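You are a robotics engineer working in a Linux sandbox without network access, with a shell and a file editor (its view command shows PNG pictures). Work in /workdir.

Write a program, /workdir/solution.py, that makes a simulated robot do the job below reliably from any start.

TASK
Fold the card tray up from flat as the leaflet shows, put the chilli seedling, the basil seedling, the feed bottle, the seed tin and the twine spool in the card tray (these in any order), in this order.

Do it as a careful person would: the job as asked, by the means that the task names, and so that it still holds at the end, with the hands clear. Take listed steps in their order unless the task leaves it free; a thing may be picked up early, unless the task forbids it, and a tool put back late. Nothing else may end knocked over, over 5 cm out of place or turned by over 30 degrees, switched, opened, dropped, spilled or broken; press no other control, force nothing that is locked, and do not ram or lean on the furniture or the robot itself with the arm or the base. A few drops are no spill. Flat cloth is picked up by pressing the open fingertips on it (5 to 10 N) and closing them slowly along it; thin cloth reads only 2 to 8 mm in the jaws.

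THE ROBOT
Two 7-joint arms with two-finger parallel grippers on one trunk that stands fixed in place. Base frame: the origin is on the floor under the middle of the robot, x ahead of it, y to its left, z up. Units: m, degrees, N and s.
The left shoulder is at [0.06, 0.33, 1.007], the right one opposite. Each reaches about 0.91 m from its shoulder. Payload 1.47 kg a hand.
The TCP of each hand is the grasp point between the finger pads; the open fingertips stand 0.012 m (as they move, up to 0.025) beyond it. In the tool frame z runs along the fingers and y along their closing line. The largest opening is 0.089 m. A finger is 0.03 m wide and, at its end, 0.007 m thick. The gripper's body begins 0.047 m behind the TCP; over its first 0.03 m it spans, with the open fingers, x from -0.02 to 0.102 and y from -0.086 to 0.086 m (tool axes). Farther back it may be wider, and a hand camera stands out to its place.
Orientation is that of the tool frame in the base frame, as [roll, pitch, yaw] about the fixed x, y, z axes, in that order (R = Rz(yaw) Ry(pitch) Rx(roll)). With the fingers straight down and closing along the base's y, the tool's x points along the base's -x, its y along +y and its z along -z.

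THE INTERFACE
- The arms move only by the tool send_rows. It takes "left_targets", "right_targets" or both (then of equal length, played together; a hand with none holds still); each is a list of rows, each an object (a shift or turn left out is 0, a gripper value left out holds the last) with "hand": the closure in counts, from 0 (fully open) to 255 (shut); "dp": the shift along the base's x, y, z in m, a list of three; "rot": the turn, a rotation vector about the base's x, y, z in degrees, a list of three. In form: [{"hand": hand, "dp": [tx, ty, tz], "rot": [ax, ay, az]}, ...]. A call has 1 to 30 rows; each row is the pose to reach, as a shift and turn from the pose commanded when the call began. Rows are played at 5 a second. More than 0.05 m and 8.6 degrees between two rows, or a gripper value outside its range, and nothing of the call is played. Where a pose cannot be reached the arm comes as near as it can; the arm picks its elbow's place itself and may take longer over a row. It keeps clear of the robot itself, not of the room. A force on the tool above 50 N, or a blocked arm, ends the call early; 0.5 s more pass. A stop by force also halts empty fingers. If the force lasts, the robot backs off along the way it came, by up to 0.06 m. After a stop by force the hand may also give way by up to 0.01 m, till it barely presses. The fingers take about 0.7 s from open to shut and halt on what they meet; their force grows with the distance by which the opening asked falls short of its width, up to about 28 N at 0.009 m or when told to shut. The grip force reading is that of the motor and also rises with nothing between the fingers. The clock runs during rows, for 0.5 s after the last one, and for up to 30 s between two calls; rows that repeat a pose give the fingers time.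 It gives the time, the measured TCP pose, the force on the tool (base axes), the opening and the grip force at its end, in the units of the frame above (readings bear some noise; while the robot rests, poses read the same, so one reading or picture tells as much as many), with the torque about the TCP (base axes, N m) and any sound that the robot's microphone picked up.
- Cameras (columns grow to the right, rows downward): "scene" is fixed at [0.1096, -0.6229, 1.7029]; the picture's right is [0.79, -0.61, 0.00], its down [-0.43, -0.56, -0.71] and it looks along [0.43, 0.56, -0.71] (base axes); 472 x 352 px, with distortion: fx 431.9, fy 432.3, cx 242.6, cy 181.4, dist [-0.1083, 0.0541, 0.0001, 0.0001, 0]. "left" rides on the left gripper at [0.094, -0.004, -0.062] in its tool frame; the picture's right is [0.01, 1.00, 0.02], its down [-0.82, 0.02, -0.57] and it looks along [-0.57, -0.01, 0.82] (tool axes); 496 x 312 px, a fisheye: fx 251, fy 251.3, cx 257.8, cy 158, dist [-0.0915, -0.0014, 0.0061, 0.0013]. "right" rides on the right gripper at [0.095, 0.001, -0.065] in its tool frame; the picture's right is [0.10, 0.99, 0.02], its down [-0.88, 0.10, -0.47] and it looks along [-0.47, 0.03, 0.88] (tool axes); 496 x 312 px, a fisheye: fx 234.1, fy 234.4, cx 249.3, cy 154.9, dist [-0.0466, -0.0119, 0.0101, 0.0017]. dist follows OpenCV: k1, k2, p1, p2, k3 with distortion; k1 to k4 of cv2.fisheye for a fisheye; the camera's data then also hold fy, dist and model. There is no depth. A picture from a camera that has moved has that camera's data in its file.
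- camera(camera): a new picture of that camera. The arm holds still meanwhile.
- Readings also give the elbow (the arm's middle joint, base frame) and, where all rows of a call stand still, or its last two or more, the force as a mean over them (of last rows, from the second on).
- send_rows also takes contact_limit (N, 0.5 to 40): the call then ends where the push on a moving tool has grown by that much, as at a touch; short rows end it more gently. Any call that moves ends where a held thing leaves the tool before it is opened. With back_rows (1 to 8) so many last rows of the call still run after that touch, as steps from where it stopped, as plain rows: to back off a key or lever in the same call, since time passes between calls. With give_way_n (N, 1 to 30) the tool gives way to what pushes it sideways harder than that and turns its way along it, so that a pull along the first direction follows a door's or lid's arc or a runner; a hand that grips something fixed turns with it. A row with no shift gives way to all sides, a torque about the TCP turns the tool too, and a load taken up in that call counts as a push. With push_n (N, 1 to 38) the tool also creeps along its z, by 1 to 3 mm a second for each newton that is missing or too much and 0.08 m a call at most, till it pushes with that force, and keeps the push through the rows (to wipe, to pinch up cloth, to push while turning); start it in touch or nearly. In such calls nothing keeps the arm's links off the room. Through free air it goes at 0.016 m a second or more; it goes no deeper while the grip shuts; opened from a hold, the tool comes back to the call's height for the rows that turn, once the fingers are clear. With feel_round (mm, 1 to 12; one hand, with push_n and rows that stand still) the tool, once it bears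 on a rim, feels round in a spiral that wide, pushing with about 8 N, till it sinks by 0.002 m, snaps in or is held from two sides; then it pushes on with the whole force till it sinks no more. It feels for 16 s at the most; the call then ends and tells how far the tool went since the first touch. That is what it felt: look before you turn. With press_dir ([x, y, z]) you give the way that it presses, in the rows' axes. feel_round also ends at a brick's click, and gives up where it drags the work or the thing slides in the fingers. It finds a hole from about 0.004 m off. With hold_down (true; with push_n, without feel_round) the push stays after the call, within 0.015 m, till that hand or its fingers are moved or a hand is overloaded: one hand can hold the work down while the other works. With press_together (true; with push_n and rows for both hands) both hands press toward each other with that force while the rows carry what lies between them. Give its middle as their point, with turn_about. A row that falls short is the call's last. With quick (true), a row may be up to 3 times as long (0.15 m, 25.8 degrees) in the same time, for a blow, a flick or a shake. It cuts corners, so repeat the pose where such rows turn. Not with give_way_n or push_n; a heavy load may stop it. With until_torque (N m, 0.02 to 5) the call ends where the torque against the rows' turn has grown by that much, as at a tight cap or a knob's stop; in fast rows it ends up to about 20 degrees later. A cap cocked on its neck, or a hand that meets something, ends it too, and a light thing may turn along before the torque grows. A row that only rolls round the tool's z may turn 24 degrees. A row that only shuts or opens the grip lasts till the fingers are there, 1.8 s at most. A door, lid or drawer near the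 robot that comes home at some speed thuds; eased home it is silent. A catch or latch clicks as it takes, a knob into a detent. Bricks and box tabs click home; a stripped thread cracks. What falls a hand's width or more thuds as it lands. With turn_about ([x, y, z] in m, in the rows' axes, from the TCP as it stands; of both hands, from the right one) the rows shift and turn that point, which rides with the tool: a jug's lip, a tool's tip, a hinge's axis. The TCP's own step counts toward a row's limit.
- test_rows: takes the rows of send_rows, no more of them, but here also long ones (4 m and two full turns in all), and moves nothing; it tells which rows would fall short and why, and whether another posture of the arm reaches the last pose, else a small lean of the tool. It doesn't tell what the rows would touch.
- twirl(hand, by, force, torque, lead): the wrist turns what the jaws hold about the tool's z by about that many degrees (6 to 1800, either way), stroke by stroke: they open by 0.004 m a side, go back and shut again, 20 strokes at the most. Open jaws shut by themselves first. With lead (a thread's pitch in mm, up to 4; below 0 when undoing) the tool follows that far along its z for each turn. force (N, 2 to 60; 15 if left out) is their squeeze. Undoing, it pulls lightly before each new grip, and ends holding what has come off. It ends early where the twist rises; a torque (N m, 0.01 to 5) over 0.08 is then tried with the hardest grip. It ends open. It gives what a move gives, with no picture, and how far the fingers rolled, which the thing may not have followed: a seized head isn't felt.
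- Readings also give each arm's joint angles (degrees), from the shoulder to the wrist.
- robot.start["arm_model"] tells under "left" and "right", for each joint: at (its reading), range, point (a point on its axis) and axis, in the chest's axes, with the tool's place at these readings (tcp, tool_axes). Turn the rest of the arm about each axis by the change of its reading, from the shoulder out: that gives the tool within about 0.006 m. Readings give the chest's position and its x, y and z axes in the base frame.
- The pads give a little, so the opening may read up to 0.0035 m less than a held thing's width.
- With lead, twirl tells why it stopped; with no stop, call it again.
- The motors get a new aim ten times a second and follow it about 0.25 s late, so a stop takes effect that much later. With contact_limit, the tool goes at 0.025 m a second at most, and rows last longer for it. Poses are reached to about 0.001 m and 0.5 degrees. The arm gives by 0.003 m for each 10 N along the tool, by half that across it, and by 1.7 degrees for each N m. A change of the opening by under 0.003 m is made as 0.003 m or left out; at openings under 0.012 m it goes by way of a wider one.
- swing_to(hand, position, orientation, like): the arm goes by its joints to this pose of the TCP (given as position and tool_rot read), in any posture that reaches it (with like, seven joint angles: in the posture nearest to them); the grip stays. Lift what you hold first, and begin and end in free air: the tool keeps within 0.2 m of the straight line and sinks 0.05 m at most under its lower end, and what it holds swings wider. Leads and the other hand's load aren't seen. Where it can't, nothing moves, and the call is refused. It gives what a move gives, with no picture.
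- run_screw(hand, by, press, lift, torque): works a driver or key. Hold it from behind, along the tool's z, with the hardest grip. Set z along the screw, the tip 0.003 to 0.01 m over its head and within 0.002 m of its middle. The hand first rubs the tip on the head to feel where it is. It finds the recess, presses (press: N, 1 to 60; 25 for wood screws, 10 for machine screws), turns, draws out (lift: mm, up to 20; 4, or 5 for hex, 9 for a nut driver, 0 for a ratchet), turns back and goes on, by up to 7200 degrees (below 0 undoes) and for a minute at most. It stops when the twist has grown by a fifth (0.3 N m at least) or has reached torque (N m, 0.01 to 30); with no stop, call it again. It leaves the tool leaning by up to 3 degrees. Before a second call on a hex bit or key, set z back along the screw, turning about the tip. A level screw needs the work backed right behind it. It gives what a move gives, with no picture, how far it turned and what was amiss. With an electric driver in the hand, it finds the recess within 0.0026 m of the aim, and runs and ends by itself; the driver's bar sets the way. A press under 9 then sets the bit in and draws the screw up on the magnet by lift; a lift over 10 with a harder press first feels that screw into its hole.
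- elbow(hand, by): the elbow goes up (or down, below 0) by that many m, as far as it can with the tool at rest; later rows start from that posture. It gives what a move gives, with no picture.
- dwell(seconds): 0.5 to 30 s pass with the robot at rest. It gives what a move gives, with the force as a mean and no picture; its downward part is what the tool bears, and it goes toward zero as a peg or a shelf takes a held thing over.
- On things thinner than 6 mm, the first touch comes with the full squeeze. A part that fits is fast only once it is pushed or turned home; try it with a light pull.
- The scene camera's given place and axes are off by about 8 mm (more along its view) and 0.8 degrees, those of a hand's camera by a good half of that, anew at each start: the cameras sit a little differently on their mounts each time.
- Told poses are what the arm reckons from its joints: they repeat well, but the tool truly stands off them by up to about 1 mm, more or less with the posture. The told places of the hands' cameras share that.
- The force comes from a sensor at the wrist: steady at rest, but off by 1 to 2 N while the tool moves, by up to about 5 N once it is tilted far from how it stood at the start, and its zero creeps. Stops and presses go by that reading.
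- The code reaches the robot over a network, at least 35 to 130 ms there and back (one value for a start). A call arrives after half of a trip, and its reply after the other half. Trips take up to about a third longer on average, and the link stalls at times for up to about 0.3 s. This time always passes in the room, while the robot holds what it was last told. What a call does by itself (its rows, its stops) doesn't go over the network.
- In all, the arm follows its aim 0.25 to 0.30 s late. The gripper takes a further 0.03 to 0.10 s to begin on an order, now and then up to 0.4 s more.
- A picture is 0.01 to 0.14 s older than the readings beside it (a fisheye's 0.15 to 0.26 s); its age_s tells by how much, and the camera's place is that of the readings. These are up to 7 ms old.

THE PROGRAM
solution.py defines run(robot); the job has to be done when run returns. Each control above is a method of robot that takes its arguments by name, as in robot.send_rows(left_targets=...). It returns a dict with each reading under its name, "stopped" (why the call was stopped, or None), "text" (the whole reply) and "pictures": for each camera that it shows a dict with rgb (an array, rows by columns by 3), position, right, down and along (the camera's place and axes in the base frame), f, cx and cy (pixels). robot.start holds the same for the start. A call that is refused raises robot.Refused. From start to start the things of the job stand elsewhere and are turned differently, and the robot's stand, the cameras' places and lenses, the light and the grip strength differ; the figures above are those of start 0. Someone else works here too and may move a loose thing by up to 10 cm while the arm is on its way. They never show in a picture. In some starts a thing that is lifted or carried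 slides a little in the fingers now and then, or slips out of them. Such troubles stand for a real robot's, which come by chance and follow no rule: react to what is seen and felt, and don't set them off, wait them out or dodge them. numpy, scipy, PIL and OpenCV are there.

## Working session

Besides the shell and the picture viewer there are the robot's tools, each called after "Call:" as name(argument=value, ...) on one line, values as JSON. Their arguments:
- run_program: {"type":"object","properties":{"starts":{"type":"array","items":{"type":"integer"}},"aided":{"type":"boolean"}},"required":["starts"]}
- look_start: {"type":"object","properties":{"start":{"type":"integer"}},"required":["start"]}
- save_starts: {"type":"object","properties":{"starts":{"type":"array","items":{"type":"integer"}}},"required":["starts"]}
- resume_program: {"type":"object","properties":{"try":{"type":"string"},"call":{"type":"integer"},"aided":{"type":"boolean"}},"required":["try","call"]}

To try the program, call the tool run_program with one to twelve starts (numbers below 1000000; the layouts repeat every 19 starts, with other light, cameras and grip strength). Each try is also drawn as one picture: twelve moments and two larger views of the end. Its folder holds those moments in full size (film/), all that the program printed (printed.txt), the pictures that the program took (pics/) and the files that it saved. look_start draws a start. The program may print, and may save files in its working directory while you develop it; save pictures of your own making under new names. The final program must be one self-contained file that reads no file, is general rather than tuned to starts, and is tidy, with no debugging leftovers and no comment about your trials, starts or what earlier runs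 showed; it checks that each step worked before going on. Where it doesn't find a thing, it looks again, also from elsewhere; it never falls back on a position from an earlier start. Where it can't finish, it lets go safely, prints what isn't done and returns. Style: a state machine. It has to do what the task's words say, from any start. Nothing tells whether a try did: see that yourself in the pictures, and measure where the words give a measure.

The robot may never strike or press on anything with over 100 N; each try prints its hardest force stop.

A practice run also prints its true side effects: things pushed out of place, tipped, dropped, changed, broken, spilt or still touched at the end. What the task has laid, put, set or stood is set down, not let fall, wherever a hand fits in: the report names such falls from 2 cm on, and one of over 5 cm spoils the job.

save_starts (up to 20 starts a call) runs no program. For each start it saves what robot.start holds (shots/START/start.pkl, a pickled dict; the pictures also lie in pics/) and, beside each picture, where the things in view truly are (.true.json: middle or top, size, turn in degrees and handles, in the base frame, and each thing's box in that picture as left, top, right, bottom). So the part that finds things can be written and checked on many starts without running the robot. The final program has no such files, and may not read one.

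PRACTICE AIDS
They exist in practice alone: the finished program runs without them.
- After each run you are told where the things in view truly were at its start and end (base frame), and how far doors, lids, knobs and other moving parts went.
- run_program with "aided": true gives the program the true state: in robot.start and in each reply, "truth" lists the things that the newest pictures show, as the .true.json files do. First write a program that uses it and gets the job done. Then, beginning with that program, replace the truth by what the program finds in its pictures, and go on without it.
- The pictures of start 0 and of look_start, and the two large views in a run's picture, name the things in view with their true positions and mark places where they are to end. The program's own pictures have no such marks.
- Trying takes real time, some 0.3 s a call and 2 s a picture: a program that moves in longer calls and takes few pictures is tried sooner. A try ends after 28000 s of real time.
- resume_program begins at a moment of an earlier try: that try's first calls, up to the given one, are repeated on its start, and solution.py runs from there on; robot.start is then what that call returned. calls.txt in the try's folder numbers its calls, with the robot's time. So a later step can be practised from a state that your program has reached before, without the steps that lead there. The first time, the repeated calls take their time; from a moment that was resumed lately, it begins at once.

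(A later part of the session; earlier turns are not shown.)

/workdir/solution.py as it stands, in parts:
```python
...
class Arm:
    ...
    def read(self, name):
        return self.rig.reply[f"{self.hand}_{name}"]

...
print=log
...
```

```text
truly, at the start (base frame, m): card tray middle [0.674, 0.212, 0.742], turned -115.0 degrees; chilli seedling middle [0.533, -0.104, 0.788], turned -71.0 degrees; card tray inside top [0.677, 0.211, 0.743], turned -115.0 degrees; basil seedling middle [0.546, -0.194, 0.788], turned -173.0 degrees; feed bottle middle [0.67, -0.109, 0.787], turned 93.0 degrees; seed tin middle [0.594, -0.126, 0.768], turned -28.0 degrees; twine spool middle [0.62, -0.201, 0.774], turned 152.0 degrees; card tray right front ear middle [0.532, 0.122, 0.742], turned to 0.0 degrees (shut 90.0, open 0.0); parts board middle [0.589, -0.152, 0.744], turned -93.0 degrees; card tray right inner wall middle [0.588, 0.026, 0.742], turned to 0.0 degrees (shut 90.0, open 0.0); card tray right wall top middle [0.601, 0.053, 0.742], turned to 0.0 degrees (shut 90.0, open 0.0); card tray front wall middle [0.59, 0.251, 0.742], turned to 0.0 degrees (shut 90.0, open 0.0); card tray right outer wall middle [0.614, 0.081, 0.742], turned to 0.0 degrees (shut 90.0, open 0.0)
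truly, at the end (base frame, m): card tray middle [0.557, 0.118, 0.742], turned -107.0 degrees; chilli seedling middle [0.601, 0.163, 0.783], turned -33.0 degrees; card tray inside top [0.561, 0.117, 0.743], turned -107.0 degrees; basil seedling middle [0.542, 0.182, 0.783], turned 171.0 degrees; feed bottle middle [0.558, 0.12, 0.782], turned 167.0 degrees; seed tin middle [0.57, 0.056, 0.764], turned -10.0 degrees; twine spool middle [0.51, 0.074, 0.769], turned -180.0 degrees; parts board middle [0.589, -0.152, 0.744], turned -93.0 degrees; card tray right wall top middle [0.525, 0.01, 0.797], turned to 88.4 degrees (shut 90.0, open 0.0); card tray right outer wall middle [0.524, 0.006, 0.77], turned to 89.5 degrees (shut 90.0, open 0.0); card tray right inner wall middle [0.526, 0.013, 0.77], turned to 90.8 degrees (shut 90.0, open 0.0); card tray left wall top middle [0.589, 0.227, 0.797], turned to 89.7 degrees (shut 90.0, open 0.0); card tray left outer wall middle [0.59, 0.23, 0.77], turned to 89.5 degrees (shut 90.0, open 0.0); card tray left inner wall middle [0.588, 0.223, 0.77], turned to 89.5 degrees (shut 90.0, open 0.0); seed cloth middle [0.708, -0.396, 0.765], its own corners [[0.617, -0.353, 0.754], [0.682, -0.398, 0.741], [0.794, -0.435, 0.741], [0.711, -0.355, 0.779]], 14% lying open; card tray front wall middle [0.495, 0.137, 0.77], turned to 89.4 degrees (shut 90.0, open 0.0)
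truly, parts that move: card tray right front ear turns from 90 (shut) to 0 (open) degrees: 0 at the start, -74.1 to 171.5 on the way, 89.6 at the end; card tray right inner wall turns from 90 (shut) to 0 (open) degrees: 0 at the start, -4.1 to 109.6 on the way, 90.8 at the end; card tray right wall top turns from 90 (shut) to 0 (open) degrees: 0 at the start, 0 to 99.3 on the way, 88.4 at the end; card tray front wall turns from 90 (shut) to 0 (open) degrees: 0 at the start, 0 to 159.7 on the way, 89.4 at the end; card tray right outer wall turns from 90 (shut) to 0 (open) degrees: 0 at the start, 0 to 90.5 on the way, 89.5 at the end; card tray left front ear turns from 90 (shut) to 0 (open) degrees: 0 at the start, -74.1 to 172 on the way, 89.6 at the end; card tray left outer wall turns from 90 (shut) to 0 (open) degrees: 0 at the start, 0 to 90.5 on the way, 89.5 at the end; card tray left wall top turns from 90 (shut) to 0 (open) degrees: 0 at the start, 0 to 99.4 on the way, 89.7 at the end

start 60801: the program ran to its end; ended at 1439 s after 782 calls; force stops 0; side effects: none; picture: runs/084_start60801/film.png
truly, at the start (base frame, m): card tray middle [0.554, 0.18, 0.74], turned -68.0 degrees; chilli seedling middle [0.469, -0.092, 0.785], turned 103.0 degrees; card tray inside top [0.558, 0.182, 0.741], turned -68.0 degrees; basil seedling middle [0.483, -0.175, 0.785], turned 5.0 degrees; feed bottle middle [0.627, -0.139, 0.787], turned -99.0 degrees; seed tin middle [0.551, -0.114, 0.767], turned 89.0 degrees; twine spool middle [0.555, -0.198, 0.772], turned -76.0 degrees; parts board middle [0.527, -0.145, 0.743], turned -106.0 degrees; card tray left front ear middle [0.414, 0.272, 0.74], turned to 0.0 degrees (shut 90.0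, open 0.0); card tray left outer wall middle [0.505, 0.305, 0.74], turned to 0.0 degrees (shut 90.0, open 0.0); card tray left wall top middle [0.494, 0.332, 0.74], turned to 0.0 degrees (shut 90.0, open 0.0); card tray front wall middle [0.463, 0.144, 0.74], turned to 0.0 degrees (shut 90.0, open 0.0); seed cloth middle [0.673, -0.396, 0.763], its own corners [[0.581, -0.354, 0.752], [0.646, -0.398, 0.739], [0.759, -0.434, 0.739], [0.675, -0.355, 0.777]], 14% lying open; card tray left inner wall middle [0.483, 0.359, 0.74], turned to 0.0 degrees (shut 90.0, open 0.0); card tray left back ear middle [0.593, 0.343, 0.74], turned to 0.0 degrees (shut 90.0, open 0.0); card tray right inner wall middle [0.624, 0.001, 0.74], turned to 0.0 degrees (shut 90.0, open 0.0)
truly, at the end (base frame, m): card tray middle [0.505, 0.097, 0.74], turned -101.0 degrees; chilli seedling middle [0.552, 0.138, 0.779], turned 13.0 degrees; card tray inside top [0.509, 0.096, 0.741], turned -101.0 degrees; basil seedling middle [0.474, 0.153, 0.779], turned -6.0 degrees; feed bottle middle [0.505, 0.102, 0.781], turned -21.0 degrees; seed tin middle [0.534, 0.044, 0.761], turned 98.0 degrees; twine spool middle [0.457, 0.058, 0.766], turned -67.0 degrees; parts board middle [0.527, -0.145, 0.743], turned -106.0 degrees; card tray right wall top middle [0.485, -0.006, 0.792], turned to 86.2 degrees (shut 90.0, open 0.0); card tray right outer wall middle [0.484, -0.009, 0.766], turned to 89.5 degrees (shut 90.0, open 0.0); card tray right inner wall middle [0.485, -0.002, 0.767], turned to 93.0 degrees (shut 90.0, open 0.0); card tray left wall top middle [0.524, 0.201, 0.792], turned to 87.7 degrees (shut 90.0, open 0.0); card tray left outer wall middle [0.525, 0.204, 0.766], turned to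 89.4 degrees (shut 90.0, open 0.0); card tray left inner wall middle [0.524, 0.197, 0.766], turned to 91.5 degrees (shut 90.0, open 0.0); seed cloth middle [0.673, -0.396, 0.763], its own corners [[0.581, -0.354, 0.752], [0.646, -0.398, 0.739], [0.759, -0.434, 0.739], [0.675, -0.355, 0.777]], 14% lying open; card tray front wall middle [0.434, 0.111, 0.766], turned to 89.4 degrees (shut 90.0, open 0.0)
truly, parts that move: card tray left front ear turns from 90 (shut) to 0 (open) degrees: 0 at the start, -74 to 172 on the way, 89.6 at the end; card tray left outer wall turns from 90 (shut) to 0 (open) degrees: 0 at the start, 0 to 90.5 on the way, 89.4 at the end; card tray left wall top turns from 90 (shut) to 0 (open) degrees: 0 at the start, -0.1 to 99.1 on the way, 87.7 at the end; card tray front wall turns from 90 (shut) to 0 (open) degrees: 0 at the start, 0 to 159.4 on the way, 89.4 at the end; card tray left inner wall turns from 90 (shut) to 0 (open) degrees: 0 at the start, -5.4 to 109.9 on the way, 91.5 at the end; card tray left back ear turns from 90 (shut) to 0 (open) degrees: 0 at the start, -70.6 to 172 on the way, 89.6 at the end; card tray right inner wall turns from 90 (shut) to 0 (open) degrees: 0 at the start, -4.8 to 109.1 on the way, 93 at the end; card tray right front ear turns from 90 (shut) to 0 (open) degrees: 0 at the start, -74 to 171.9 on the way, 89.6 at the end

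start 62702: the program ran to its end; ended at 1374 s after 736 calls; force stops 0; side effects: none; picture: runs/084_start62702/film.png
truly, at the start (base frame, m): card tray middle [0.44, 0.212, 0.735], turned -54.0 degrees; chilli seedling middle [0.353, -0.123, 0.778], turned -8.0 degrees; card tray inside top [0.444, 0.214, 0.736], turned -54.0 degrees; basil seedling middle [0.399, -0.187, 0.778], turned -19.0 degrees; feed bottle middle [0.503, -0.123, 0.777], turned 19.0 degrees; seed tin middle [0.438, -0.13, 0.761], turned -41.0 degrees; twine spool middle [0.485, -0.197, 0.765], turned -76.0 degrees; parts board middle [0.432, -0.153, 0.737], turned -93.0 degrees; seed cloth middle [0.627, -0.365, 0.758], its own corners [[0.529, -0.341, 0.747], [0.602, -0.373, 0.734], [0.719, -0.387, 0.734], [0.622, -0.324, 0.771]], 14% lying open; card tray front wall middle [0.363, 0.156, 0.735], turned to 0.0 degrees (shut 90.0, open 0.0); card tray back wall middle [0.518, 0.268, 0.735], turned to 0.0 degrees (shut 90.0, open 0.0); card tray right outer wall middle [0.521, 0.1, 0.735], turned to 0.0 degrees (shut 90.0, open 0.0); card tray left outer wall middle [0.36, 0.323, 0.735], turned to 0.0 degrees (shut 90.0, open 0.0); card tray right front ear middle [0.443, 0.047, 0.735], turned to 0.0 degrees (shut 90.0, open 0.0); card tray left front ear middle [0.285, 0.266, 0.735], turned to 0.0 degrees (shut 90.0, open 0.0); card tray right wall top middle [0.54, 0.075, 0.735], turned to 0.0 degrees (shut 90.0, open 0.0)
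truly, at the end (base frame, m): card tray middle [0.428, 0.075, 0.735], turned -92.0 degrees; chilli seedling middle [0.464, 0.122, 0.773], turned -10.0 degrees; card tray inside top [0.432, 0.075, 0.736], turned -92.0 degrees; basil seedling middle [0.396, 0.124, 0.773], turned -33.0 degrees; feed bottle middle [0.428, 0.078, 0.771], turned 107.0 degrees; seed tin middle [0.461, 0.027, 0.756], turned -27.0 degrees; twine spool middle [0.394, 0.028, 0.76], turned -98.0 degrees; parts board middle [0.432, -0.153, 0.737], turned -93.0 degrees; card tray right wall top middle [0.425, -0.031, 0.792], turned to 89.5 degrees (shut 90.0, open 0.0); card tray right outer wall middle [0.425, -0.034, 0.764], turned to 89.5 degrees (shut 90.0, open 0.0); card tray right inner wall middle [0.425, -0.027, 0.764], turned to 89.7 degrees (shut 90.0, open 0.0); seed cloth middle [0.627, -0.365, 0.758], its own corners [[0.529, -0.341, 0.747], [0.602, -0.373, 0.734], [0.719, -0.387, 0.734], [0.622, -0.324, 0.771]], 14% lying open; card tray left wall top middle [0.431, 0.18, 0.792], turned to 90.0 degrees (shut 90.0, open 0.0); card tray left outer wall middle [0.431, 0.183, 0.764], turned to 89.5 degrees (shut 90.0, open 0.0); card tray front wall middle [0.361, 0.077, 0.764], turned to 89.4 degrees (shut 90.0, open 0.0); card tray back wall middle [0.495, 0.073, 0.764], turned to 89.4 degrees (shut 90.0, open 0.0)
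truly, parts that move: card tray front wall turns from 90 (shut) to 0 (open) degrees: 0 at the start, 0 to 160.2 on the way, 89.4 at the end; card tray back wall turns from 90 (shut) to 0 (open) degrees: 0 at the start, 0 to 159.2 on the way, 89.4 at the end; card tray right outer wall turns from 90 (shut) to 0 (open) degrees: 0 at the start, 0 to 90.5 on the way, 89.5 at the end; card tray left outer wall turns from 90 (shut) to 0 (open) degrees: 0 at the start, 0 to 90.4 on the way, 89.5 at the end; card tray right front ear turns from 90 (shut) to 0 (open) degrees: 0 at the start, -75.7 to 168.9 on the way, 89.6 at the end; card tray left front ear turns from 90 (shut) to 0 (open) degrees: 0 at the start, -75.7 to 172 on the way, 89.6 at the end; card tray right wall top turns from 90 (shut) to 0 (open) degrees: 0 at the start, 0 to 99.8 on the way, 89.5 at the end; card tray left back ear turns from 90 (shut) to 0 (open) degrees: 0 at the start, -72.4 to 172 on the way, 89.6 at the end

start 64603: the program ran to its end; ended at 1376 s after 731 calls; force stops 0; side effects: none; picture: runs/084_start64603/film.png
truly, at the start (base frame, m): card tray middle [0.437, 0.192, 0.748], turned -134.0 degrees; chilli seedling middle [0.375, -0.056, 0.795], turned -22.0 degrees; card tray inside top [0.44, 0.189, 0.749], turned -134.0 degrees; basil seedling middle [0.385, -0.135, 0.795], turned -145.0 degrees; feed bottle middle [0.53, -0.12, 0.793], turned -110.0 degrees; seed tin middle [0.439, -0.091, 0.776], turned -68.0 degrees; twine spool middle [0.454, -0.157, 0.78], turned 176.0 degrees; parts board middle [0.431, -0.117, 0.75], turned -108.0 degrees; card tray right back ear middle [0.406, 0.03, 0.748], turned to 0.0 degrees (shut 90.0,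 open 0.0); card tray right outer wall middle [0.34, 0.093, 0.748], turned to 0.0 degrees (shut 90.0, open 0.0); card tray right front ear middle [0.276, 0.156, 0.748], turned to 0.0 degrees (shut 90.0, open 0.0); card tray front wall middle [0.371, 0.256, 0.748], turned to 0.0 degrees (shut 90.0, open 0.0); card tray right wall top middle [0.32, 0.071, 0.748], turned to 0.0 degrees (shut 90.0, open 0.0); card tray right inner wall middle [0.299, 0.05, 0.748], turned to 0.0 degrees (shut 90.0, open 0.0); seed cloth middle [0.634, -0.351, 0.771], its own corners [[0.535, -0.33, 0.76], [0.609, -0.359, 0.747], [0.727, -0.37, 0.747], [0.627, -0.311, 0.785]], 14% lying open; card tray back wall middle [0.503, 0.128, 0.748], turned to 0.0 degrees (shut 90.0, open 0.0)
truly, at the end (base frame, m): card tray middle [0.433, 0.139, 0.748], turned -93.0 degrees; chilli seedling middle [0.402, 0.192, 0.79], turned -21.0 degrees; card tray inside top [0.437, 0.138, 0.749], turned -93.0 degrees; basil seedling middle [0.467, 0.189, 0.79], turned -87.0 degrees; feed bottle middle [0.433, 0.141, 0.788], turned -23.0 degrees; seed tin middle [0.464, 0.086, 0.771], turned 8.0 degrees; twine spool middle [0.398, 0.089, 0.775], turned 173.0 degrees; parts board middle [0.431, -0.117, 0.75], turned -108.0 degrees; card tray left wall top middle [0.438, 0.247, 0.801], turned to 87.8 degrees (shut 90.0, open 0.0); card tray left outer wall middle [0.438, 0.25, 0.775], turned to 89.5 degrees (shut 90.0, open 0.0); card tray right wall top middle [0.427, 0.03, 0.801], turned to 88.6 degrees (shut 90.0, open 0.0); card tray left inner wall middle [0.438, 0.243, 0.775], turned to 91.4 degrees (shut 90.0, open 0.0); card tray right outer wall middle [0.427, 0.027, 0.775], turned to 89.5 degrees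 (shut 90.0, open 0.0); card tray right inner wall middle [0.427, 0.034, 0.775], turned to 90.7 degrees (shut 90.0, open 0.0); seed cloth middle [0.634, -0.351, 0.771], its own corners [[0.535, -0.33, 0.76], [0.609, -0.359, 0.747], [0.727, -0.37, 0.747], [0.627, -0.311, 0.785]], 14% lying open; card tray front wall middle [0.367, 0.142, 0.775], turned to 89.4 degrees (shut 90.0, open 0.0)
truly, parts that move: card tray right back ear turns from 90 (shut) to 0 (open) degrees: 0 at the start, -73.4 to 170.4 on the way, 89.6 at the end; card tray right outer wall turns from 90 (shut) to 0 (open) degrees: 0 at the start, 0 to 90.5 on the way, 89.5 at the end; card tray right front ear turns from 90 (shut) to 0 (open) degrees: 0 at the start, -74.8 to 172 on the way, 89.6 at the end; card tray front wall turns from 90 (shut) to 0 (open) degrees: 0 at the start, 0 to 159.6 on the way, 89.4 at the end; card tray right wall top turns from 90 (shut) to 0 (open) degrees: 0 at the start, 0 to 99.6 on the way, 88.6 at the end; card tray right inner wall turns from 90 (shut) to 0 (open) degrees: 0 at the start, -5.3 to 109.3 on the way, 90.7 at the end; card tray back wall turns from 90 (shut) to 0 (open) degrees: 0 at the start, 0 to 159.2 on the way, 89.4 at the end; card tray left front ear turns from 90 (shut) to 0 (open) degrees: 0 at the start, -74.8 to 172 on the way, 89.6 at the end

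start 66504: the program ran to its end; ended at 1313 s after 694 calls; force stops 0; side effects: none; picture: runs/084_start66504/film.png
truly, at the start (base frame, m): card tray middle [0.411, 0.266, 0.74], turned -101.0 degrees; chilli seedling middle [0.387, -0.046, 0.787], turned 64.0 degrees; card tray inside top [0.414, 0.265, 0.741], turned -101.0 degrees; basil seedling middle [0.396, -0.137, 0.787], turned -162.0 degrees; feed bottle middle [0.545, -0.084, 0.784], turned -9.0 degrees; seed tin middle [0.463, -0.075, 0.768], turned 158.0 degrees; twine spool middle [0.493, -0.156, 0.769], turned -109.0 degrees; card tray back wall middle [0.496, 0.249, 0.74], turned to -0.0 degrees (shut 90.0, open 0.0); parts board middle [0.449, -0.099, 0.742], turned -103.0 degrees; card tray left outer wall middle [0.437, 0.398, 0.74], turned to 0.0 degrees (shut 90.0, open 0.0); card tray left back ear middle [0.519, 0.38, 0.74], turned to 0.0 degrees (shut 90.0, open 0.0); card tray front wall middle [0.326, 0.282, 0.74], turned to -0.0 degrees (shut 90.0, open 0.0); card tray left wall top middle [0.442, 0.427, 0.74], turned to -0.0 degrees (shut 90.0, open 0.0); card tray right inner wall middle [0.375, 0.077, 0.74], turned to -0.0 degrees (shut 90.0, open 0.0); card tray left front ear middle [0.353, 0.412, 0.74], turned to -0.0 degrees (shut 90.0, open 0.0); card tray right outer wall middle [0.385, 0.133, 0.74], turned to 0.0 degrees (shut 90.0, open 0.0)
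truly, at the end (base frame, m): card tray middle [0.42, 0.151, 0.74], turned -88.0 degrees; chilli seedling middle [0.39, 0.198, 0.782], turned 66.0 degrees; card tray inside top [0.424, 0.151, 0.741], turned -88.0 degrees; basil seedling middle [0.444, 0.202, 0.782], turned -110.0 degrees; feed bottle middle [0.419, 0.153, 0.779], turned 83.0 degrees; seed tin middle [0.449, 0.101, 0.763], turned -174.0 degrees; twine spool middle [0.394, 0.1, 0.763], turned -16.0 degrees; parts board middle [0.449, -0.099, 0.742], turned -103.0 degrees; card tray left wall top middle [0.416, 0.257, 0.791], turned to 88.3 degrees (shut 90.0, open 0.0); card tray left outer wall middle [0.416, 0.26, 0.765], turned to 89.4 degrees (shut 90.0, open 0.0); card tray left inner wall middle [0.416, 0.253, 0.766], turned to 90.9 degrees (shut 90.0, open 0.0); card tray right wall top middle [0.424, 0.045, 0.791], turned to 86.9 degrees (shut 90.0, open 0.0); seed cloth middle [0.659, -0.299, 0.762], its own corners [[0.559, -0.289, 0.752], [0.635, -0.31, 0.739], [0.753, -0.308, 0.739], [0.648, -0.26, 0.776]], 14% lying open; card tray right outer wall middle [0.424, 0.041, 0.765], turned to 89.4 degrees (shut 90.0, open 0.0); card tray right inner wall middle [0.424, 0.048, 0.766], turned to 92.3 degrees (shut 90.0, open 0.0); card tray back wall middle [0.481, 0.153, 0.765], turned to 89.4 degrees (shut 90.0, open 0.0)
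truly, parts that move: card tray back wall turns from 90 (shut) to 0 (open) degrees: -0 at the start, -0 to 159.3 on the way, 89.4 at the end; card tray left outer wall turns from 90 (shut) to 0 (open) degrees: 0 at the start, 0 to 89.8 on the way, 89.4 at the end; card tray left back ear turns from 90 (shut) to 0 (open) degrees: 0 at the start, -73.4 to 172 on the way, 89.5 at the end; card tray front wall turns from 90 (shut) to 0 (open) degrees: -0 at the start, -0 to 160.1 on the way, 89.4 at the end; card tray left wall top turns from 90 (shut) to 0 (open) degrees: -0 at the start, -0 to 98.7 on the way, 88.3 at the end; card tray right inner wall turns from 90 (shut) to 0 (open) degrees: -0 at the start, -4.6 to 109.4 on the way, 92.3 at the end; card tray left front ear turns from 90 (shut) to 0 (open) degrees: -0 at the start, -76.2 to 172 on the way, 89.5 at the end; card tray right outer wall turns from 90 (shut) to 0 (open) degrees: 0 at the start, 0 to 90.5 on the way, 89.4 at the end

start 68405: the program ran to its end; ended at 1231 s after 681 calls; force stops 0; side effects: none; picture: runs/084_start68405/film.png
truly, at the start (base frame, m): card tray middle [0.66, 0.167, 0.737], turned -101.0 degrees; chilli seedling middle [0.426, -0.117, 0.784], turned 152.0 degrees; card tray inside top [0.664, 0.166, 0.739], turned -101.0 degrees; basil seedling middle [0.448, -0.182, 0.784], turned -86.0 degrees; feed bottle middle [0.591, -0.119, 0.784], turned 26.0 degrees; seed tin middle [0.519, -0.107, 0.764], turned 78.0 degrees; twine spool middle [0.553, -0.185, 0.769], turned -135.0 degrees; parts board middle [0.501, -0.144, 0.74], turned -94.0 degrees; seed cloth middle [0.641, -0.407, 0.76], its own corners [[0.55, -0.364, 0.75], [0.615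, -0.409, 0.737], [0.726, -0.447, 0.737], [0.644, -0.366, 0.774]], 14% lying open; card tray right inner wall middle [0.623, -0.032, 0.737], turned to 0.0 degrees (shut 90.0, open 0.0); card tray front wall middle [0.567, 0.184, 0.737], turned to 0.0 degrees (shut 90.0, open 0.0); card tray right wall top middle [0.629, -0.003, 0.737], turned to 0.0 degrees (shut 90.0, open 0.0); card tray right front ear middle [0.543, 0.045, 0.737], turned to 0.0 degrees (shut 90.0, open 0.0); card tray left front ear middle [0.595, 0.323, 0.737], turned to 0.0 degrees (shut 90.0, open 0.0); card tray right outer wall middle [0.634, 0.027, 0.737], turned to 0.0 degrees (shut 90.0, open 0.0); card tray right back ear middle [0.726, 0.01, 0.737], turned to 0.0 degrees (shut 90.0, open 0.0)
truly, at the end (base frame, m): card tray middle [0.485, 0.108, 0.737], turned -100.0 degrees; chilli seedling middle [0.527, 0.157, 0.779], turned -172.0 degrees; card tray inside top [0.489, 0.108, 0.739], turned -100.0 degrees; basil seedling middle [0.458, 0.169, 0.779], turned -95.0 degrees; feed bottle middle [0.485, 0.112, 0.779], turned 110.0 degrees; seed tin middle [0.508, 0.049, 0.759], turned 68.0 degrees; twine spool middle [0.44, 0.062, 0.764], turned -145.0 degrees; parts board middle [0.501, -0.144, 0.74], turned -94.0 degrees; card tray right wall top middle [0.466, -0.002, 0.791], turned to 86.9 degrees (shut 90.0, open 0.0); card tray right outer wall middle [0.465, -0.005, 0.764], turned to 89.5 degrees (shut 90.0, open 0.0); card tray right inner wall middle [0.466, 0.002, 0.765], turned to 92.4 degrees (shut 90.0, open 0.0); card tray left wall top middle [0.503, 0.218, 0.791], turned to 87.7 degrees (shut 90.0, open 0.0); card tray left outer wall middle [0.504, 0.222, 0.764],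 turned to 89.5 degrees (shut 90.0, open 0.0); card tray left inner wall middle [0.503, 0.215, 0.765], turned to 91.5 degrees (shut 90.0, open 0.0); seed cloth middle [0.641, -0.407, 0.76], its own corners [[0.55, -0.364, 0.75], [0.615, -0.409, 0.737], [0.726, -0.447, 0.737], [0.644, -0.366, 0.774]], 14% lying open; card tray front wall middle [0.418, 0.12, 0.764], turned to 89.4 degrees (shut 90.0, open 0.0)
truly, parts that move: card tray right inner wall turns from 90 (shut) to 0 (open) degrees: 0 at the start, -3.9 to 109.1 on the way, 92.4 at the end; card tray front wall turns from 90 (shut) to 0 (open) degrees: 0 at the start, 0 to 159.7 on the way, 89.4 at the end; card tray right wall top turns from 90 (shut) to 0 (open) degrees: 0 at the start, 0 to 99.3 on the way, 86.9 at the end; card tray right front ear turns from 90 (shut) to 0 (open) degrees: 0 at the start, -74.2 to 172 on the way, 89.6 at the end; card tray left front ear turns from 90 (shut) to 0 (open) degrees: 0 at the start, -74.2 to 172 on the way, 89.6 at the end; card tray right outer wall turns from 90 (shut) to 0 (open) degrees: 0 at the start, 0 to 90.5 on the way, 89.5 at the end; card tray right back ear turns from 90 (shut) to 0 (open) degrees: 0 at the start, -69.6 to 168.7 on the way, 89.6 at the end; card tray left outer wall turns from 90 (shut) to 0 (open) degrees: 0 at the start, 0 to 90 on the way, 89.5 at the end
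```

```bash
cd /workdir; dev/odd 084 | cut -c1-200; grep -h "pick.*seedling w" runs/084*/log.txt | awk '{print $NF}' | tr '\n' ' '; grep -l "Not done" runs/084*/log.txt
```

```text
== 084_start47513 
== 084_start49414 
== 084_start51315 
== 084_start53216 
== 084_start55117 
== 084_start57018 swivel() x2 
== 084_start58900 find_things(3,) x2 pick(3,) x2 
      1 While picking a thing up: the twine spool does not seem to be where it was
== 084_start60801 find_things(2,) x2 pick(2,) x2 swivel() x2 
      1 While picking a thing up: the seed tin is not in the jaws
== 084_start62702 swivel() x2 
== 084_start64603 swivel() x2 
== 084_start66504 
== 084_start68405 
1.0N 2.0N 1.0N 1.5N 0.5N 1.8N 1.5N 1.0N 0.5N 1.3N 0.6N 0.7N 1.2N 1.1N 1.1N 1.4N 1.1N 0.7N 1.2N 1.4N 0.9N 1.5N 1.9N 0.6N 
```

```bash
cd /workdir && diff -r src src_084 && cat src/[0-8]*.py > solution.py && wc -l solution.py && python3 -c "import ast;ast.parse(open('solution.py').read())" && cat src/00_head.py src/30_view.py
```

```text
1748 solution.py
"""Fold a roll-end card tray from its flat blank and pack five small things into it."""
import collections
import contextlib
import copy
import enum
import itertools
import math
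import re

import cv2
import numpy as np
from scipy import ndimage, optimize
from scipy.spatial.transform import Rotation

X, Y, Z = np.eye(3)
HANDS = ("left", "right")


class Trouble(Exception):
    """A step did not come out as it should."""


def sind(a):
    return np.sin(np.radians(a))


def cosd(a):
    return np.cos(np.radians(a))


def unit(v):
    v = np.asarray(v, float)
    return v / np.linalg.norm(v)


def apart(a, b):
    """The level distance between two places."""
    return math.hypot(a[0] - b[0], a[1] - b[1])


def turn(axis, degrees):
    return Rotation.from_rotvec(unit(axis) * math.radians(degrees)).as_matrix()


def turn_between(a, b):
    """The rotation vector, in degrees, that takes orientation a to b."""
    return np.degrees(Rotation.from_matrix(b @ a.T).as_rotvec())


def upright(azimuth):
    """Fingers straight down, the hand's camera toward this compass angle."""
    x = np.array([cosd(azimuth), sind(azimuth), 0.0])
    return np.column_stack([x, np.cross(-Z, x), -Z])


def compass(direction):
    return math.degrees(math.atan2(direction[1], direction[0]))


def leaning(rot, toward, degrees):
    """The orientation with the wrist tipped toward a level direction."""
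    return turn(np.cross(Z, toward), degrees) @ rot


# ---------------------------------------------------------------- pictures

CARD_WARMTH = 0.5  # by how much log(red / blue) of the card exceeds that of the grey table
MAP_STEP = 0.004


def box(xs, ys, zs):
    return np.array([[x, y, z] for x in xs for y in ys for z in zs])


def hand_boxes(width):
    """The two fingers, the gripper with its camera and the wrist, as boxes in the tool frame."""
    tip, parts = tip_length(width), []
    for side in BOTH:
        parts.append(box((-0.016, 0.016), side * (width / 2 + np.array([-0.001, 0.012])), (tip - 0.045, tip + 0.001)))
        parts.append(box((-0.021, 0.021), side * (width / 2 + np.array([-0.004, 0.04])), (-0.09, tip - 0.04)))
    return parts + [box((-0.045, 0.045), (-0.06, 0.06), (-0.33, -0.047)), box((0, 0.125), (-0.05, 0.05), (-0.11, -0.047))]


class View:
    """A picture of a hand's camera. The mount holds that camera's shift (m) and turn (rad) on its bracket."""

    def __init__(self, picture, mount):
        self.picture, self.mount = picture, mount
        self.rgb = picture["rgb"].astype(np.float32)
        self.logs = np.log(cv2.GaussianBlur(self.rgb, (0, 0), 0.7) + 6)
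        self.shape = self.rgb.shape[:2]
        rows, columns = np.indices(self.shape)
        self.clear = (np.hypot(columns - picture["cx"], rows - picture["cy"]) < 0.47 * self.shape[1]).astype(np.uint8)
        self.clear[:2] = self.clear[-2:] = 0
        self.exposure = math.log(self.rgb[self.clear > 0].mean() + 6)

    def eye(self):
        return self.picture["position"] + self.mount[:3] @ self.axes()

    def axes(self):
        return np.array([self.picture[name] for name in ("right", "down", "along")])

    def project(self, points):
        """Column and row of points in the base frame."""
        c, k = self.picture, self.picture["dist"]
        seen = (points - self.eye()) @ self.axes().T
        seen = seen + np.cross(self.mount[3:], seen)
        off = np.hypot(seen[..., 0], seen[..., 1]) + 1e-9
        angle = np.minimum(np.arctan2(off, seen[..., 2]), 1.5)
        if c.get("model") == "fisheye":
            radius = angle * np.polyval([*k[::-1], 1], angle ** 2)
        else:
            radius = np.minimum(np.tan(angle), 1.3)
            radius = radius * np.polyval([k[4], k[1], k[0], 1], radius ** 2)
        return seen[..., :2] * (radius / off)[..., None] * [c["f"], c["fy"]] + [c["cx"], c["cy"]]

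    def draw(self, shapes):
        """The pixels that some flat outlines cover."""
        return np.minimum(self.paint(shapes), 1)

    def paint(self, shapes):
        """For each pixel, the number of the last outline that covers it."""
        numbers = np.zeros(self.shape, np.uint8)
        for number, corners in enumerate(shapes, 1):
            points = np.concatenate(np.linspace(corners, np.roll(corners, -1, 0), 6, endpoint=False, axis=1))
            cv2.fillPoly(numbers, [np.round(self.project(points) * 16).astype(np.int32)], number, shift=4)
        return numbers

    def hide(self, corners):
        """Leave out the pixels behind a box."""
        if ((corners - self.eye()) @ self.axes()[2]).max() > 0:
            hull = cv2.convexHull(np.round(self.project(corners)).astype(np.int32))
            cv2.fillConvexPoly(self.clear, hull, 0)
            cv2.polylines(self.clear, [hull], True, 0, 12)

    def card(self, tray):
        """The pixels that show the tray."""
        return (self.draw(tray.faces(self.eye())) & self.clear) > 0

    def card_warmth(self, tray):
        """The warmth that the card has in this picture."""
        warmth = (self.logs[..., 0] - self.logs[..., 2])[self.card(tray)]
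        return np.percentile(warmth, 55) if len(warmth) > 300 else CARD_WARMTH


def sample(image, pixels):
    pixels = pixels.astype(np.float32)
    return cv2.remap(image.astype(np.float32, copy=False), pixels[..., 0], pixels[..., 1], cv2.INTER_LINEAR)


def level_grid(centre, reach, step):
    """Points of a level square: rows along x, columns along y."""
    offsets = np.arange(-round(reach / step), round(reach / step) + 1) * step
    return centre + offsets[:, None, None] * X + offsets[None, :, None] * Y


def cast(points, eye, height):
    """Where an eye sees points against a level plane."""
    return eye + (points - eye) * ((height - eye[2]) / (points[:, 2] - eye[2]))[:, None]


def search_tray(view, tray, reach, turns, scales=(1.0,)):
    """Move the tray to where its outline suits the warm colours in a view best; gives the match, up to 1."""
    half = round(0.3 / MAP_STEP)
    grid = level_grid(tray.at(), reach + half * MAP_STEP, MAP_STEP)
    pixels, eye = view.project(grid), view.eye()
    clear = (sample(view.clear, pixels) > 0.99).astype(np.float32)
    logs = sample(view.logs, pixels)
    if clear.sum() < 1000:
        return 0.0
    logs -= np.median(logs[clear > 0], axis=0)
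    warm = (logs[..., 0] - logs[..., 2] + 0.5 * np.minimum(logs[..., 1] + 0.3, 0)).clip(-0.6, 0.6) * clear
    start, best = dict(tray.values), (0.0, {})

    def summed(image, template):
        return cv2.matchTemplate(image, template, cv2.TM_CCORR)

    for by, scale in itertools.product(turns, scales):
        trial = {"yaw": start["yaw"] + by, **{key: start[key] * scale for key in SIZE}}
        tray.values.update(trial)
        inside = np.zeros((2 * half + 1, 2 * half + 1), np.float32)
        for face in tray.faces(eye):
            cells = (cast(face, eye, tray["z"]) - tray.at())[:, 1::-1] / MAP_STEP + half
            cv2.fillPoly(inside, [cells.round().astype(np.int32)], 1)
        around = cv2.dilate(inside, np.ones((11, 11))) - inside
        inside -= 0.9 * cv2.erode(inside, np.ones((11, 11)))
        n_in, n_out = summed(clear, inside) + 1, summed(clear, around) + 1
        mean_in, mean_out = summed(warm, inside) / n_in, summed(warm, around) / n_out
        spread = np.sqrt(np.maximum(summed(warm ** 2, inside) / n_in - mean_in ** 2, 0))
        match = (mean_in - mean_out - spread) / CARD_WARMTH * np.minimum(1, np.minimum(n_in, n_out) / (0.35 * around.sum()))
        row, column = np.unravel_index(match.argmax(), match.shape)
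        if match[row, column] > best[0]:
            best = match[row, column], dict(zip("xy", grid[row + half, column + half]), **trial)
    tray.values.update({**start, **best[1]})
    return best[0]


def find_edges(view, tray, reach):
    """Where the card ends near the tray's outline, within some pixels.

    Gives the outline's points (as weights on the faces' corners), their normals in the picture,
    the pixels found, and how many points were looked at.
    """
    faces = tray.faces(view.eye())
    corners, mask = np.concatenate(faces), view.draw(faces)
    pairs = [(first + i, first + (i + 1) % len(face))
             for first, face in zip(np.cumsum([0] + [len(f) for f in faces]), faces) for i in range(len(face))]
    weights, tangents, one = [], [], np.eye(len(corners))
    for i, j in pairs:
        length = np.linalg.norm(corners[j] - corners[i])
        for part in np.arange(0.005, length - 0.004, 0.004) / length:
            weights.append(one[i] * (1 - part) + one[j] * part)
            tangents.append((corners[j] - corners[i]) * 0.001 / length)
    weights = np.array(weights)
    pixels = view.project(weights @ corners)
    normals = (view.project(weights @ corners + tangents) - pixels)[:, ::-1] * [1, -1]
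    normals /= np.linalg.norm(normals, axis=1, keepdims=True) + 1e-9

    def across(image, offsets):
        return sample(image, pixels[:, None] + normals[:, None] * np.array(offsets)[:, None])

    normals *= np.where(across(mask, [2.5]) > 0.5, -1, 1)
    offsets = np.arange(-reach - 3, reach + 3.1, 0.5)
    looked = ((across(mask, [2.5, 4, 6]).max(1) < 0.1) & (across(mask, [-2, -4]).min(1) > 0.9)
              & (across(view.clear, offsets).min(1) > 0.99))
    warmth = view.card_warmth(tray)
    colours = across(view.rgb, offsets)
    card = colours[..., 0] - math.exp(warmth - CARD_WARMTH) * colours[..., 2]
    fall = -ndimage.gaussian_filter1d(card, 2, axis=1, order=1)
    k, rows = fall[:, 6:-6].argmax(1) + 6, np.arange(len(fall))
    before, peak, after = (fall[rows, k + d] for d in (-1, 0, 1))
    found = offsets[k] + 0.25 * (after - before) / np.maximum(2 * peak - before - after, 1e-3)
    logs = np.log(colours + 6)
    inner, outer = ((logs[..., 0] - logs[..., 2] - warmth)[rows, k + d] for d in (-6, 6))
    good = looked & (peak >= np.maximum(before, after)) & (inner > -0.25) & (inner - outer > 0.18)
    return weights[good], normals[good], (pixels + normals * found[:, None])[good], looked.sum()


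def fit_tray(views, tray, free, mounts=(), reaches=(10, 5, 3)):
    """Fit some of the tray's values, and cameras' mounts, to its outline; gives the share of it that fits."""
    spreads = np.array([0.02 if key in ("x", "y", "z") + SIZE else 10.0 for key in free]
                       + ([0.004] * 3 + [0.008] * 3) * len(mounts))
    expected = np.r_[[tray[key] for key in free], np.zeros(6 * len(mounts))]
    guess = (np.concatenate([[tray[key] for key in free], *mounts]) - expected) / spreads

    def misses(scaled, edges):
        values = expected + scaled * spreads
        tray.values.update(zip(free, values))
        for mount, part in zip(mounts, values[len(free):].reshape(-1, 6)):
            mount[:] = part
        return np.concatenate([((view.project(weights @ np.concatenate(tray.faces(view.eye()))) - found) * normals).sum(1)
                               for view, (weights, normals, found, _) in zip(views, edges)])

    for reach in reaches:
        edges = [find_edges(view, tray, reach) for view in views]
        for _ in range(2):
            miss = misses(guess, edges)
            jac = np.column_stack([(misses(guess + nudge, edges) - miss) * 1e3 for nudge in np.eye(len(guess)) / 1e3])
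            move = np.zeros(len(guess))
            for width in (1, 0.5, 0.25, 0.2, 0.2):
                trust = jac.T / (1 + ((miss + jac @ move) / (width * reach)) ** 2)
                move = -np.linalg.solve(trust @ jac + 2 * np.eye(len(guess)), trust @ miss + 2 * guess)
            guess = guess + move
    return (np.abs(misses(guess, edges)) < reaches[-1] / 2).sum() / max(40, sum(found[3] for found in edges))


def choose_shape(views, tray, shapes):
    """Give the tray those of some sets of crease angles that suit the card's colour and edges best."""
    scores = np.zeros(len(shapes))
    for view in views:
        eye = view.eye()
        card = np.clip((view.logs[..., 0] - view.logs[..., 2] - view.card_warmth(tray)) / 0.15 + 1.5, -1, 1) * view.clear
        edges = []
        for order in ((0, 1), (1, 0)):
            slope = cv2.dilate((cv2.Sobel(view.logs, cv2.CV_32F, *order) ** 2).sum(2) / 64, np.ones((3, 3)))
            edges.append((slope / (slope + 0.04 ** 2) - 0.45) * view.clear)
        for i, shape in enumerate(shapes):
            tray.values.update(shape)
            numbers = view.paint(sorted(tray.faces(eye), key=lambda face: (
                face[:, 2].max() > tray["z"] + 0.01, -np.linalg.norm(face.mean(0) - eye))))
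            drawn = edges[0][1:][numbers[1:] != numbers[:-1]].sum() + edges[1][:, 1:][numbers[:, 1:] != numbers[:, :-1]].sum()
            scores[i] += card[numbers > 0].sum() + 8 * drawn
    tray.values.update(shapes[scores.argmax()])


def find_mat(views, tray):
    """The middle of the front edge of the green mat under the blank, and the mat's turn."""
    grid = level_grid(tray.at(), 0.42, MAP_STEP)
    green, seen, card = (np.zeros(grid.shape[:2]) for _ in range(3))
    for view in views:
        pixels, tint = view.project(grid), view.logs @ np.float32([-0.7, 1, -0.3])
        clear = sample(view.clear, pixels) > 0.99
        green += clear * (sample(tint, pixels) - np.median(tint[view.card(tray)]))
        seen += clear
        card += sample(view.draw(tray.faces(view.eye())), pixels)
    green /= np.maximum(seen, 1)
    rim = ndimage.binary_dilation(card > 0.5, iterations=5) & (card < 0.5) & (seen > 0)
    patches, _ = ndimage.label(ndimage.binary_opening(green > np.percentile(green[rim], 80) - 0.08, np.ones((4, 4))))
    points = grid[np.isin(patches, patches[rim]) & (patches > 0)]
    if not 0.02 < len(points) * MAP_STEP ** 2 < 0.2:
        raise Trouble("the mat is not to be seen")
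    yaw = (cv2.minAreaRect(points[:, :2].astype(np.float32))[2] + 45) % 90 - 45
    local = points @ turn(Z, yaw)
    return turn(Z, yaw) @ [local[:, 0].min(), (local[:, 1].min() + local[:, 1].max()) / 2, tray["z"]], yaw
```

```bash
cd /workdir && python3 - <<'E'
import ast,re,collections
s=open('solution.py').read()
t=ast.parse(s)
names=collections.Counter(re.findall(r'[A-Za-z_][A-Za-z_0-9]*',s))
for n in ast.walk(t):
    if isinstance(n,(ast.FunctionDef,ast.ClassDef)) and names[n.name]<2: print('unused',n.name,n.lineno)
for n in t.body:
    if isinstance(n,ast.Assign):
        for x in ast.walk(n.targets[0]):
            if isinstance(x,ast.Name) and names[x.id]<2: print('unused const',x.id)
    if isinstance(n,(ast.Import,ast.ImportFrom)):
        for a in n.names:
            nm=(a.asname or a.name).split('.')[0]
            if names[nm]<2: print('unused import',nm)
# unused locals
for f in ast.walk(t):
    if isinstance(f,ast.FunctionDef):
        st=collections.Counter();ld=set()
        for x in ast.walk(f):
            if isinstance(x,ast.Name):
                if isinstance(x.ctx,ast.Store): st[x.id]+=1
                else: ld.add(x.id)
        for a in f.args.args:
            if a.arg not in ld and a.arg!='self': print('unused arg',f.name,a.arg)
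        for k in st:
            if k not in ld and k!='_': print('unused local',f.name,k)
E
grep -n -i -E "truth|open\(|pickle|imwrite|savez|debug|trial|start [0-9]|earlier" solution.py; grep -n "print(" solution.py
```

```text
unused __getitem__ 329
unused __setitem__ 332
unused find_blank 1516
unused measure 1530
unused find_tray 1544
unused fold_ear 1646
unused put 1726
unused import optimize
unused arg pick count
496:        trial = {"yaw": start["yaw"] + by, **{key: start[key] * scale for key in SIZE}}
497:        tray.values.update(trial)
510:            best = match[row, column], dict(zip("xy", grid[row + half, column + half]), **trial)
1359:                print(f"While {step[0].value}: {trouble}")
1385:            print(f"Gave up while {state.value}.")
1386:        print("The tray is folded." if len(self.locked) == 2 else "Not done: the tray is not fully folded.")
1390:            print(f"{verdict}: {kind.name}, {standing} of {kind.count} seen standing in the tray.")
1685:                print(f"The {self.rig.arm(end).hand} end looks closed, but not both of its tabs were heard to click.")
```

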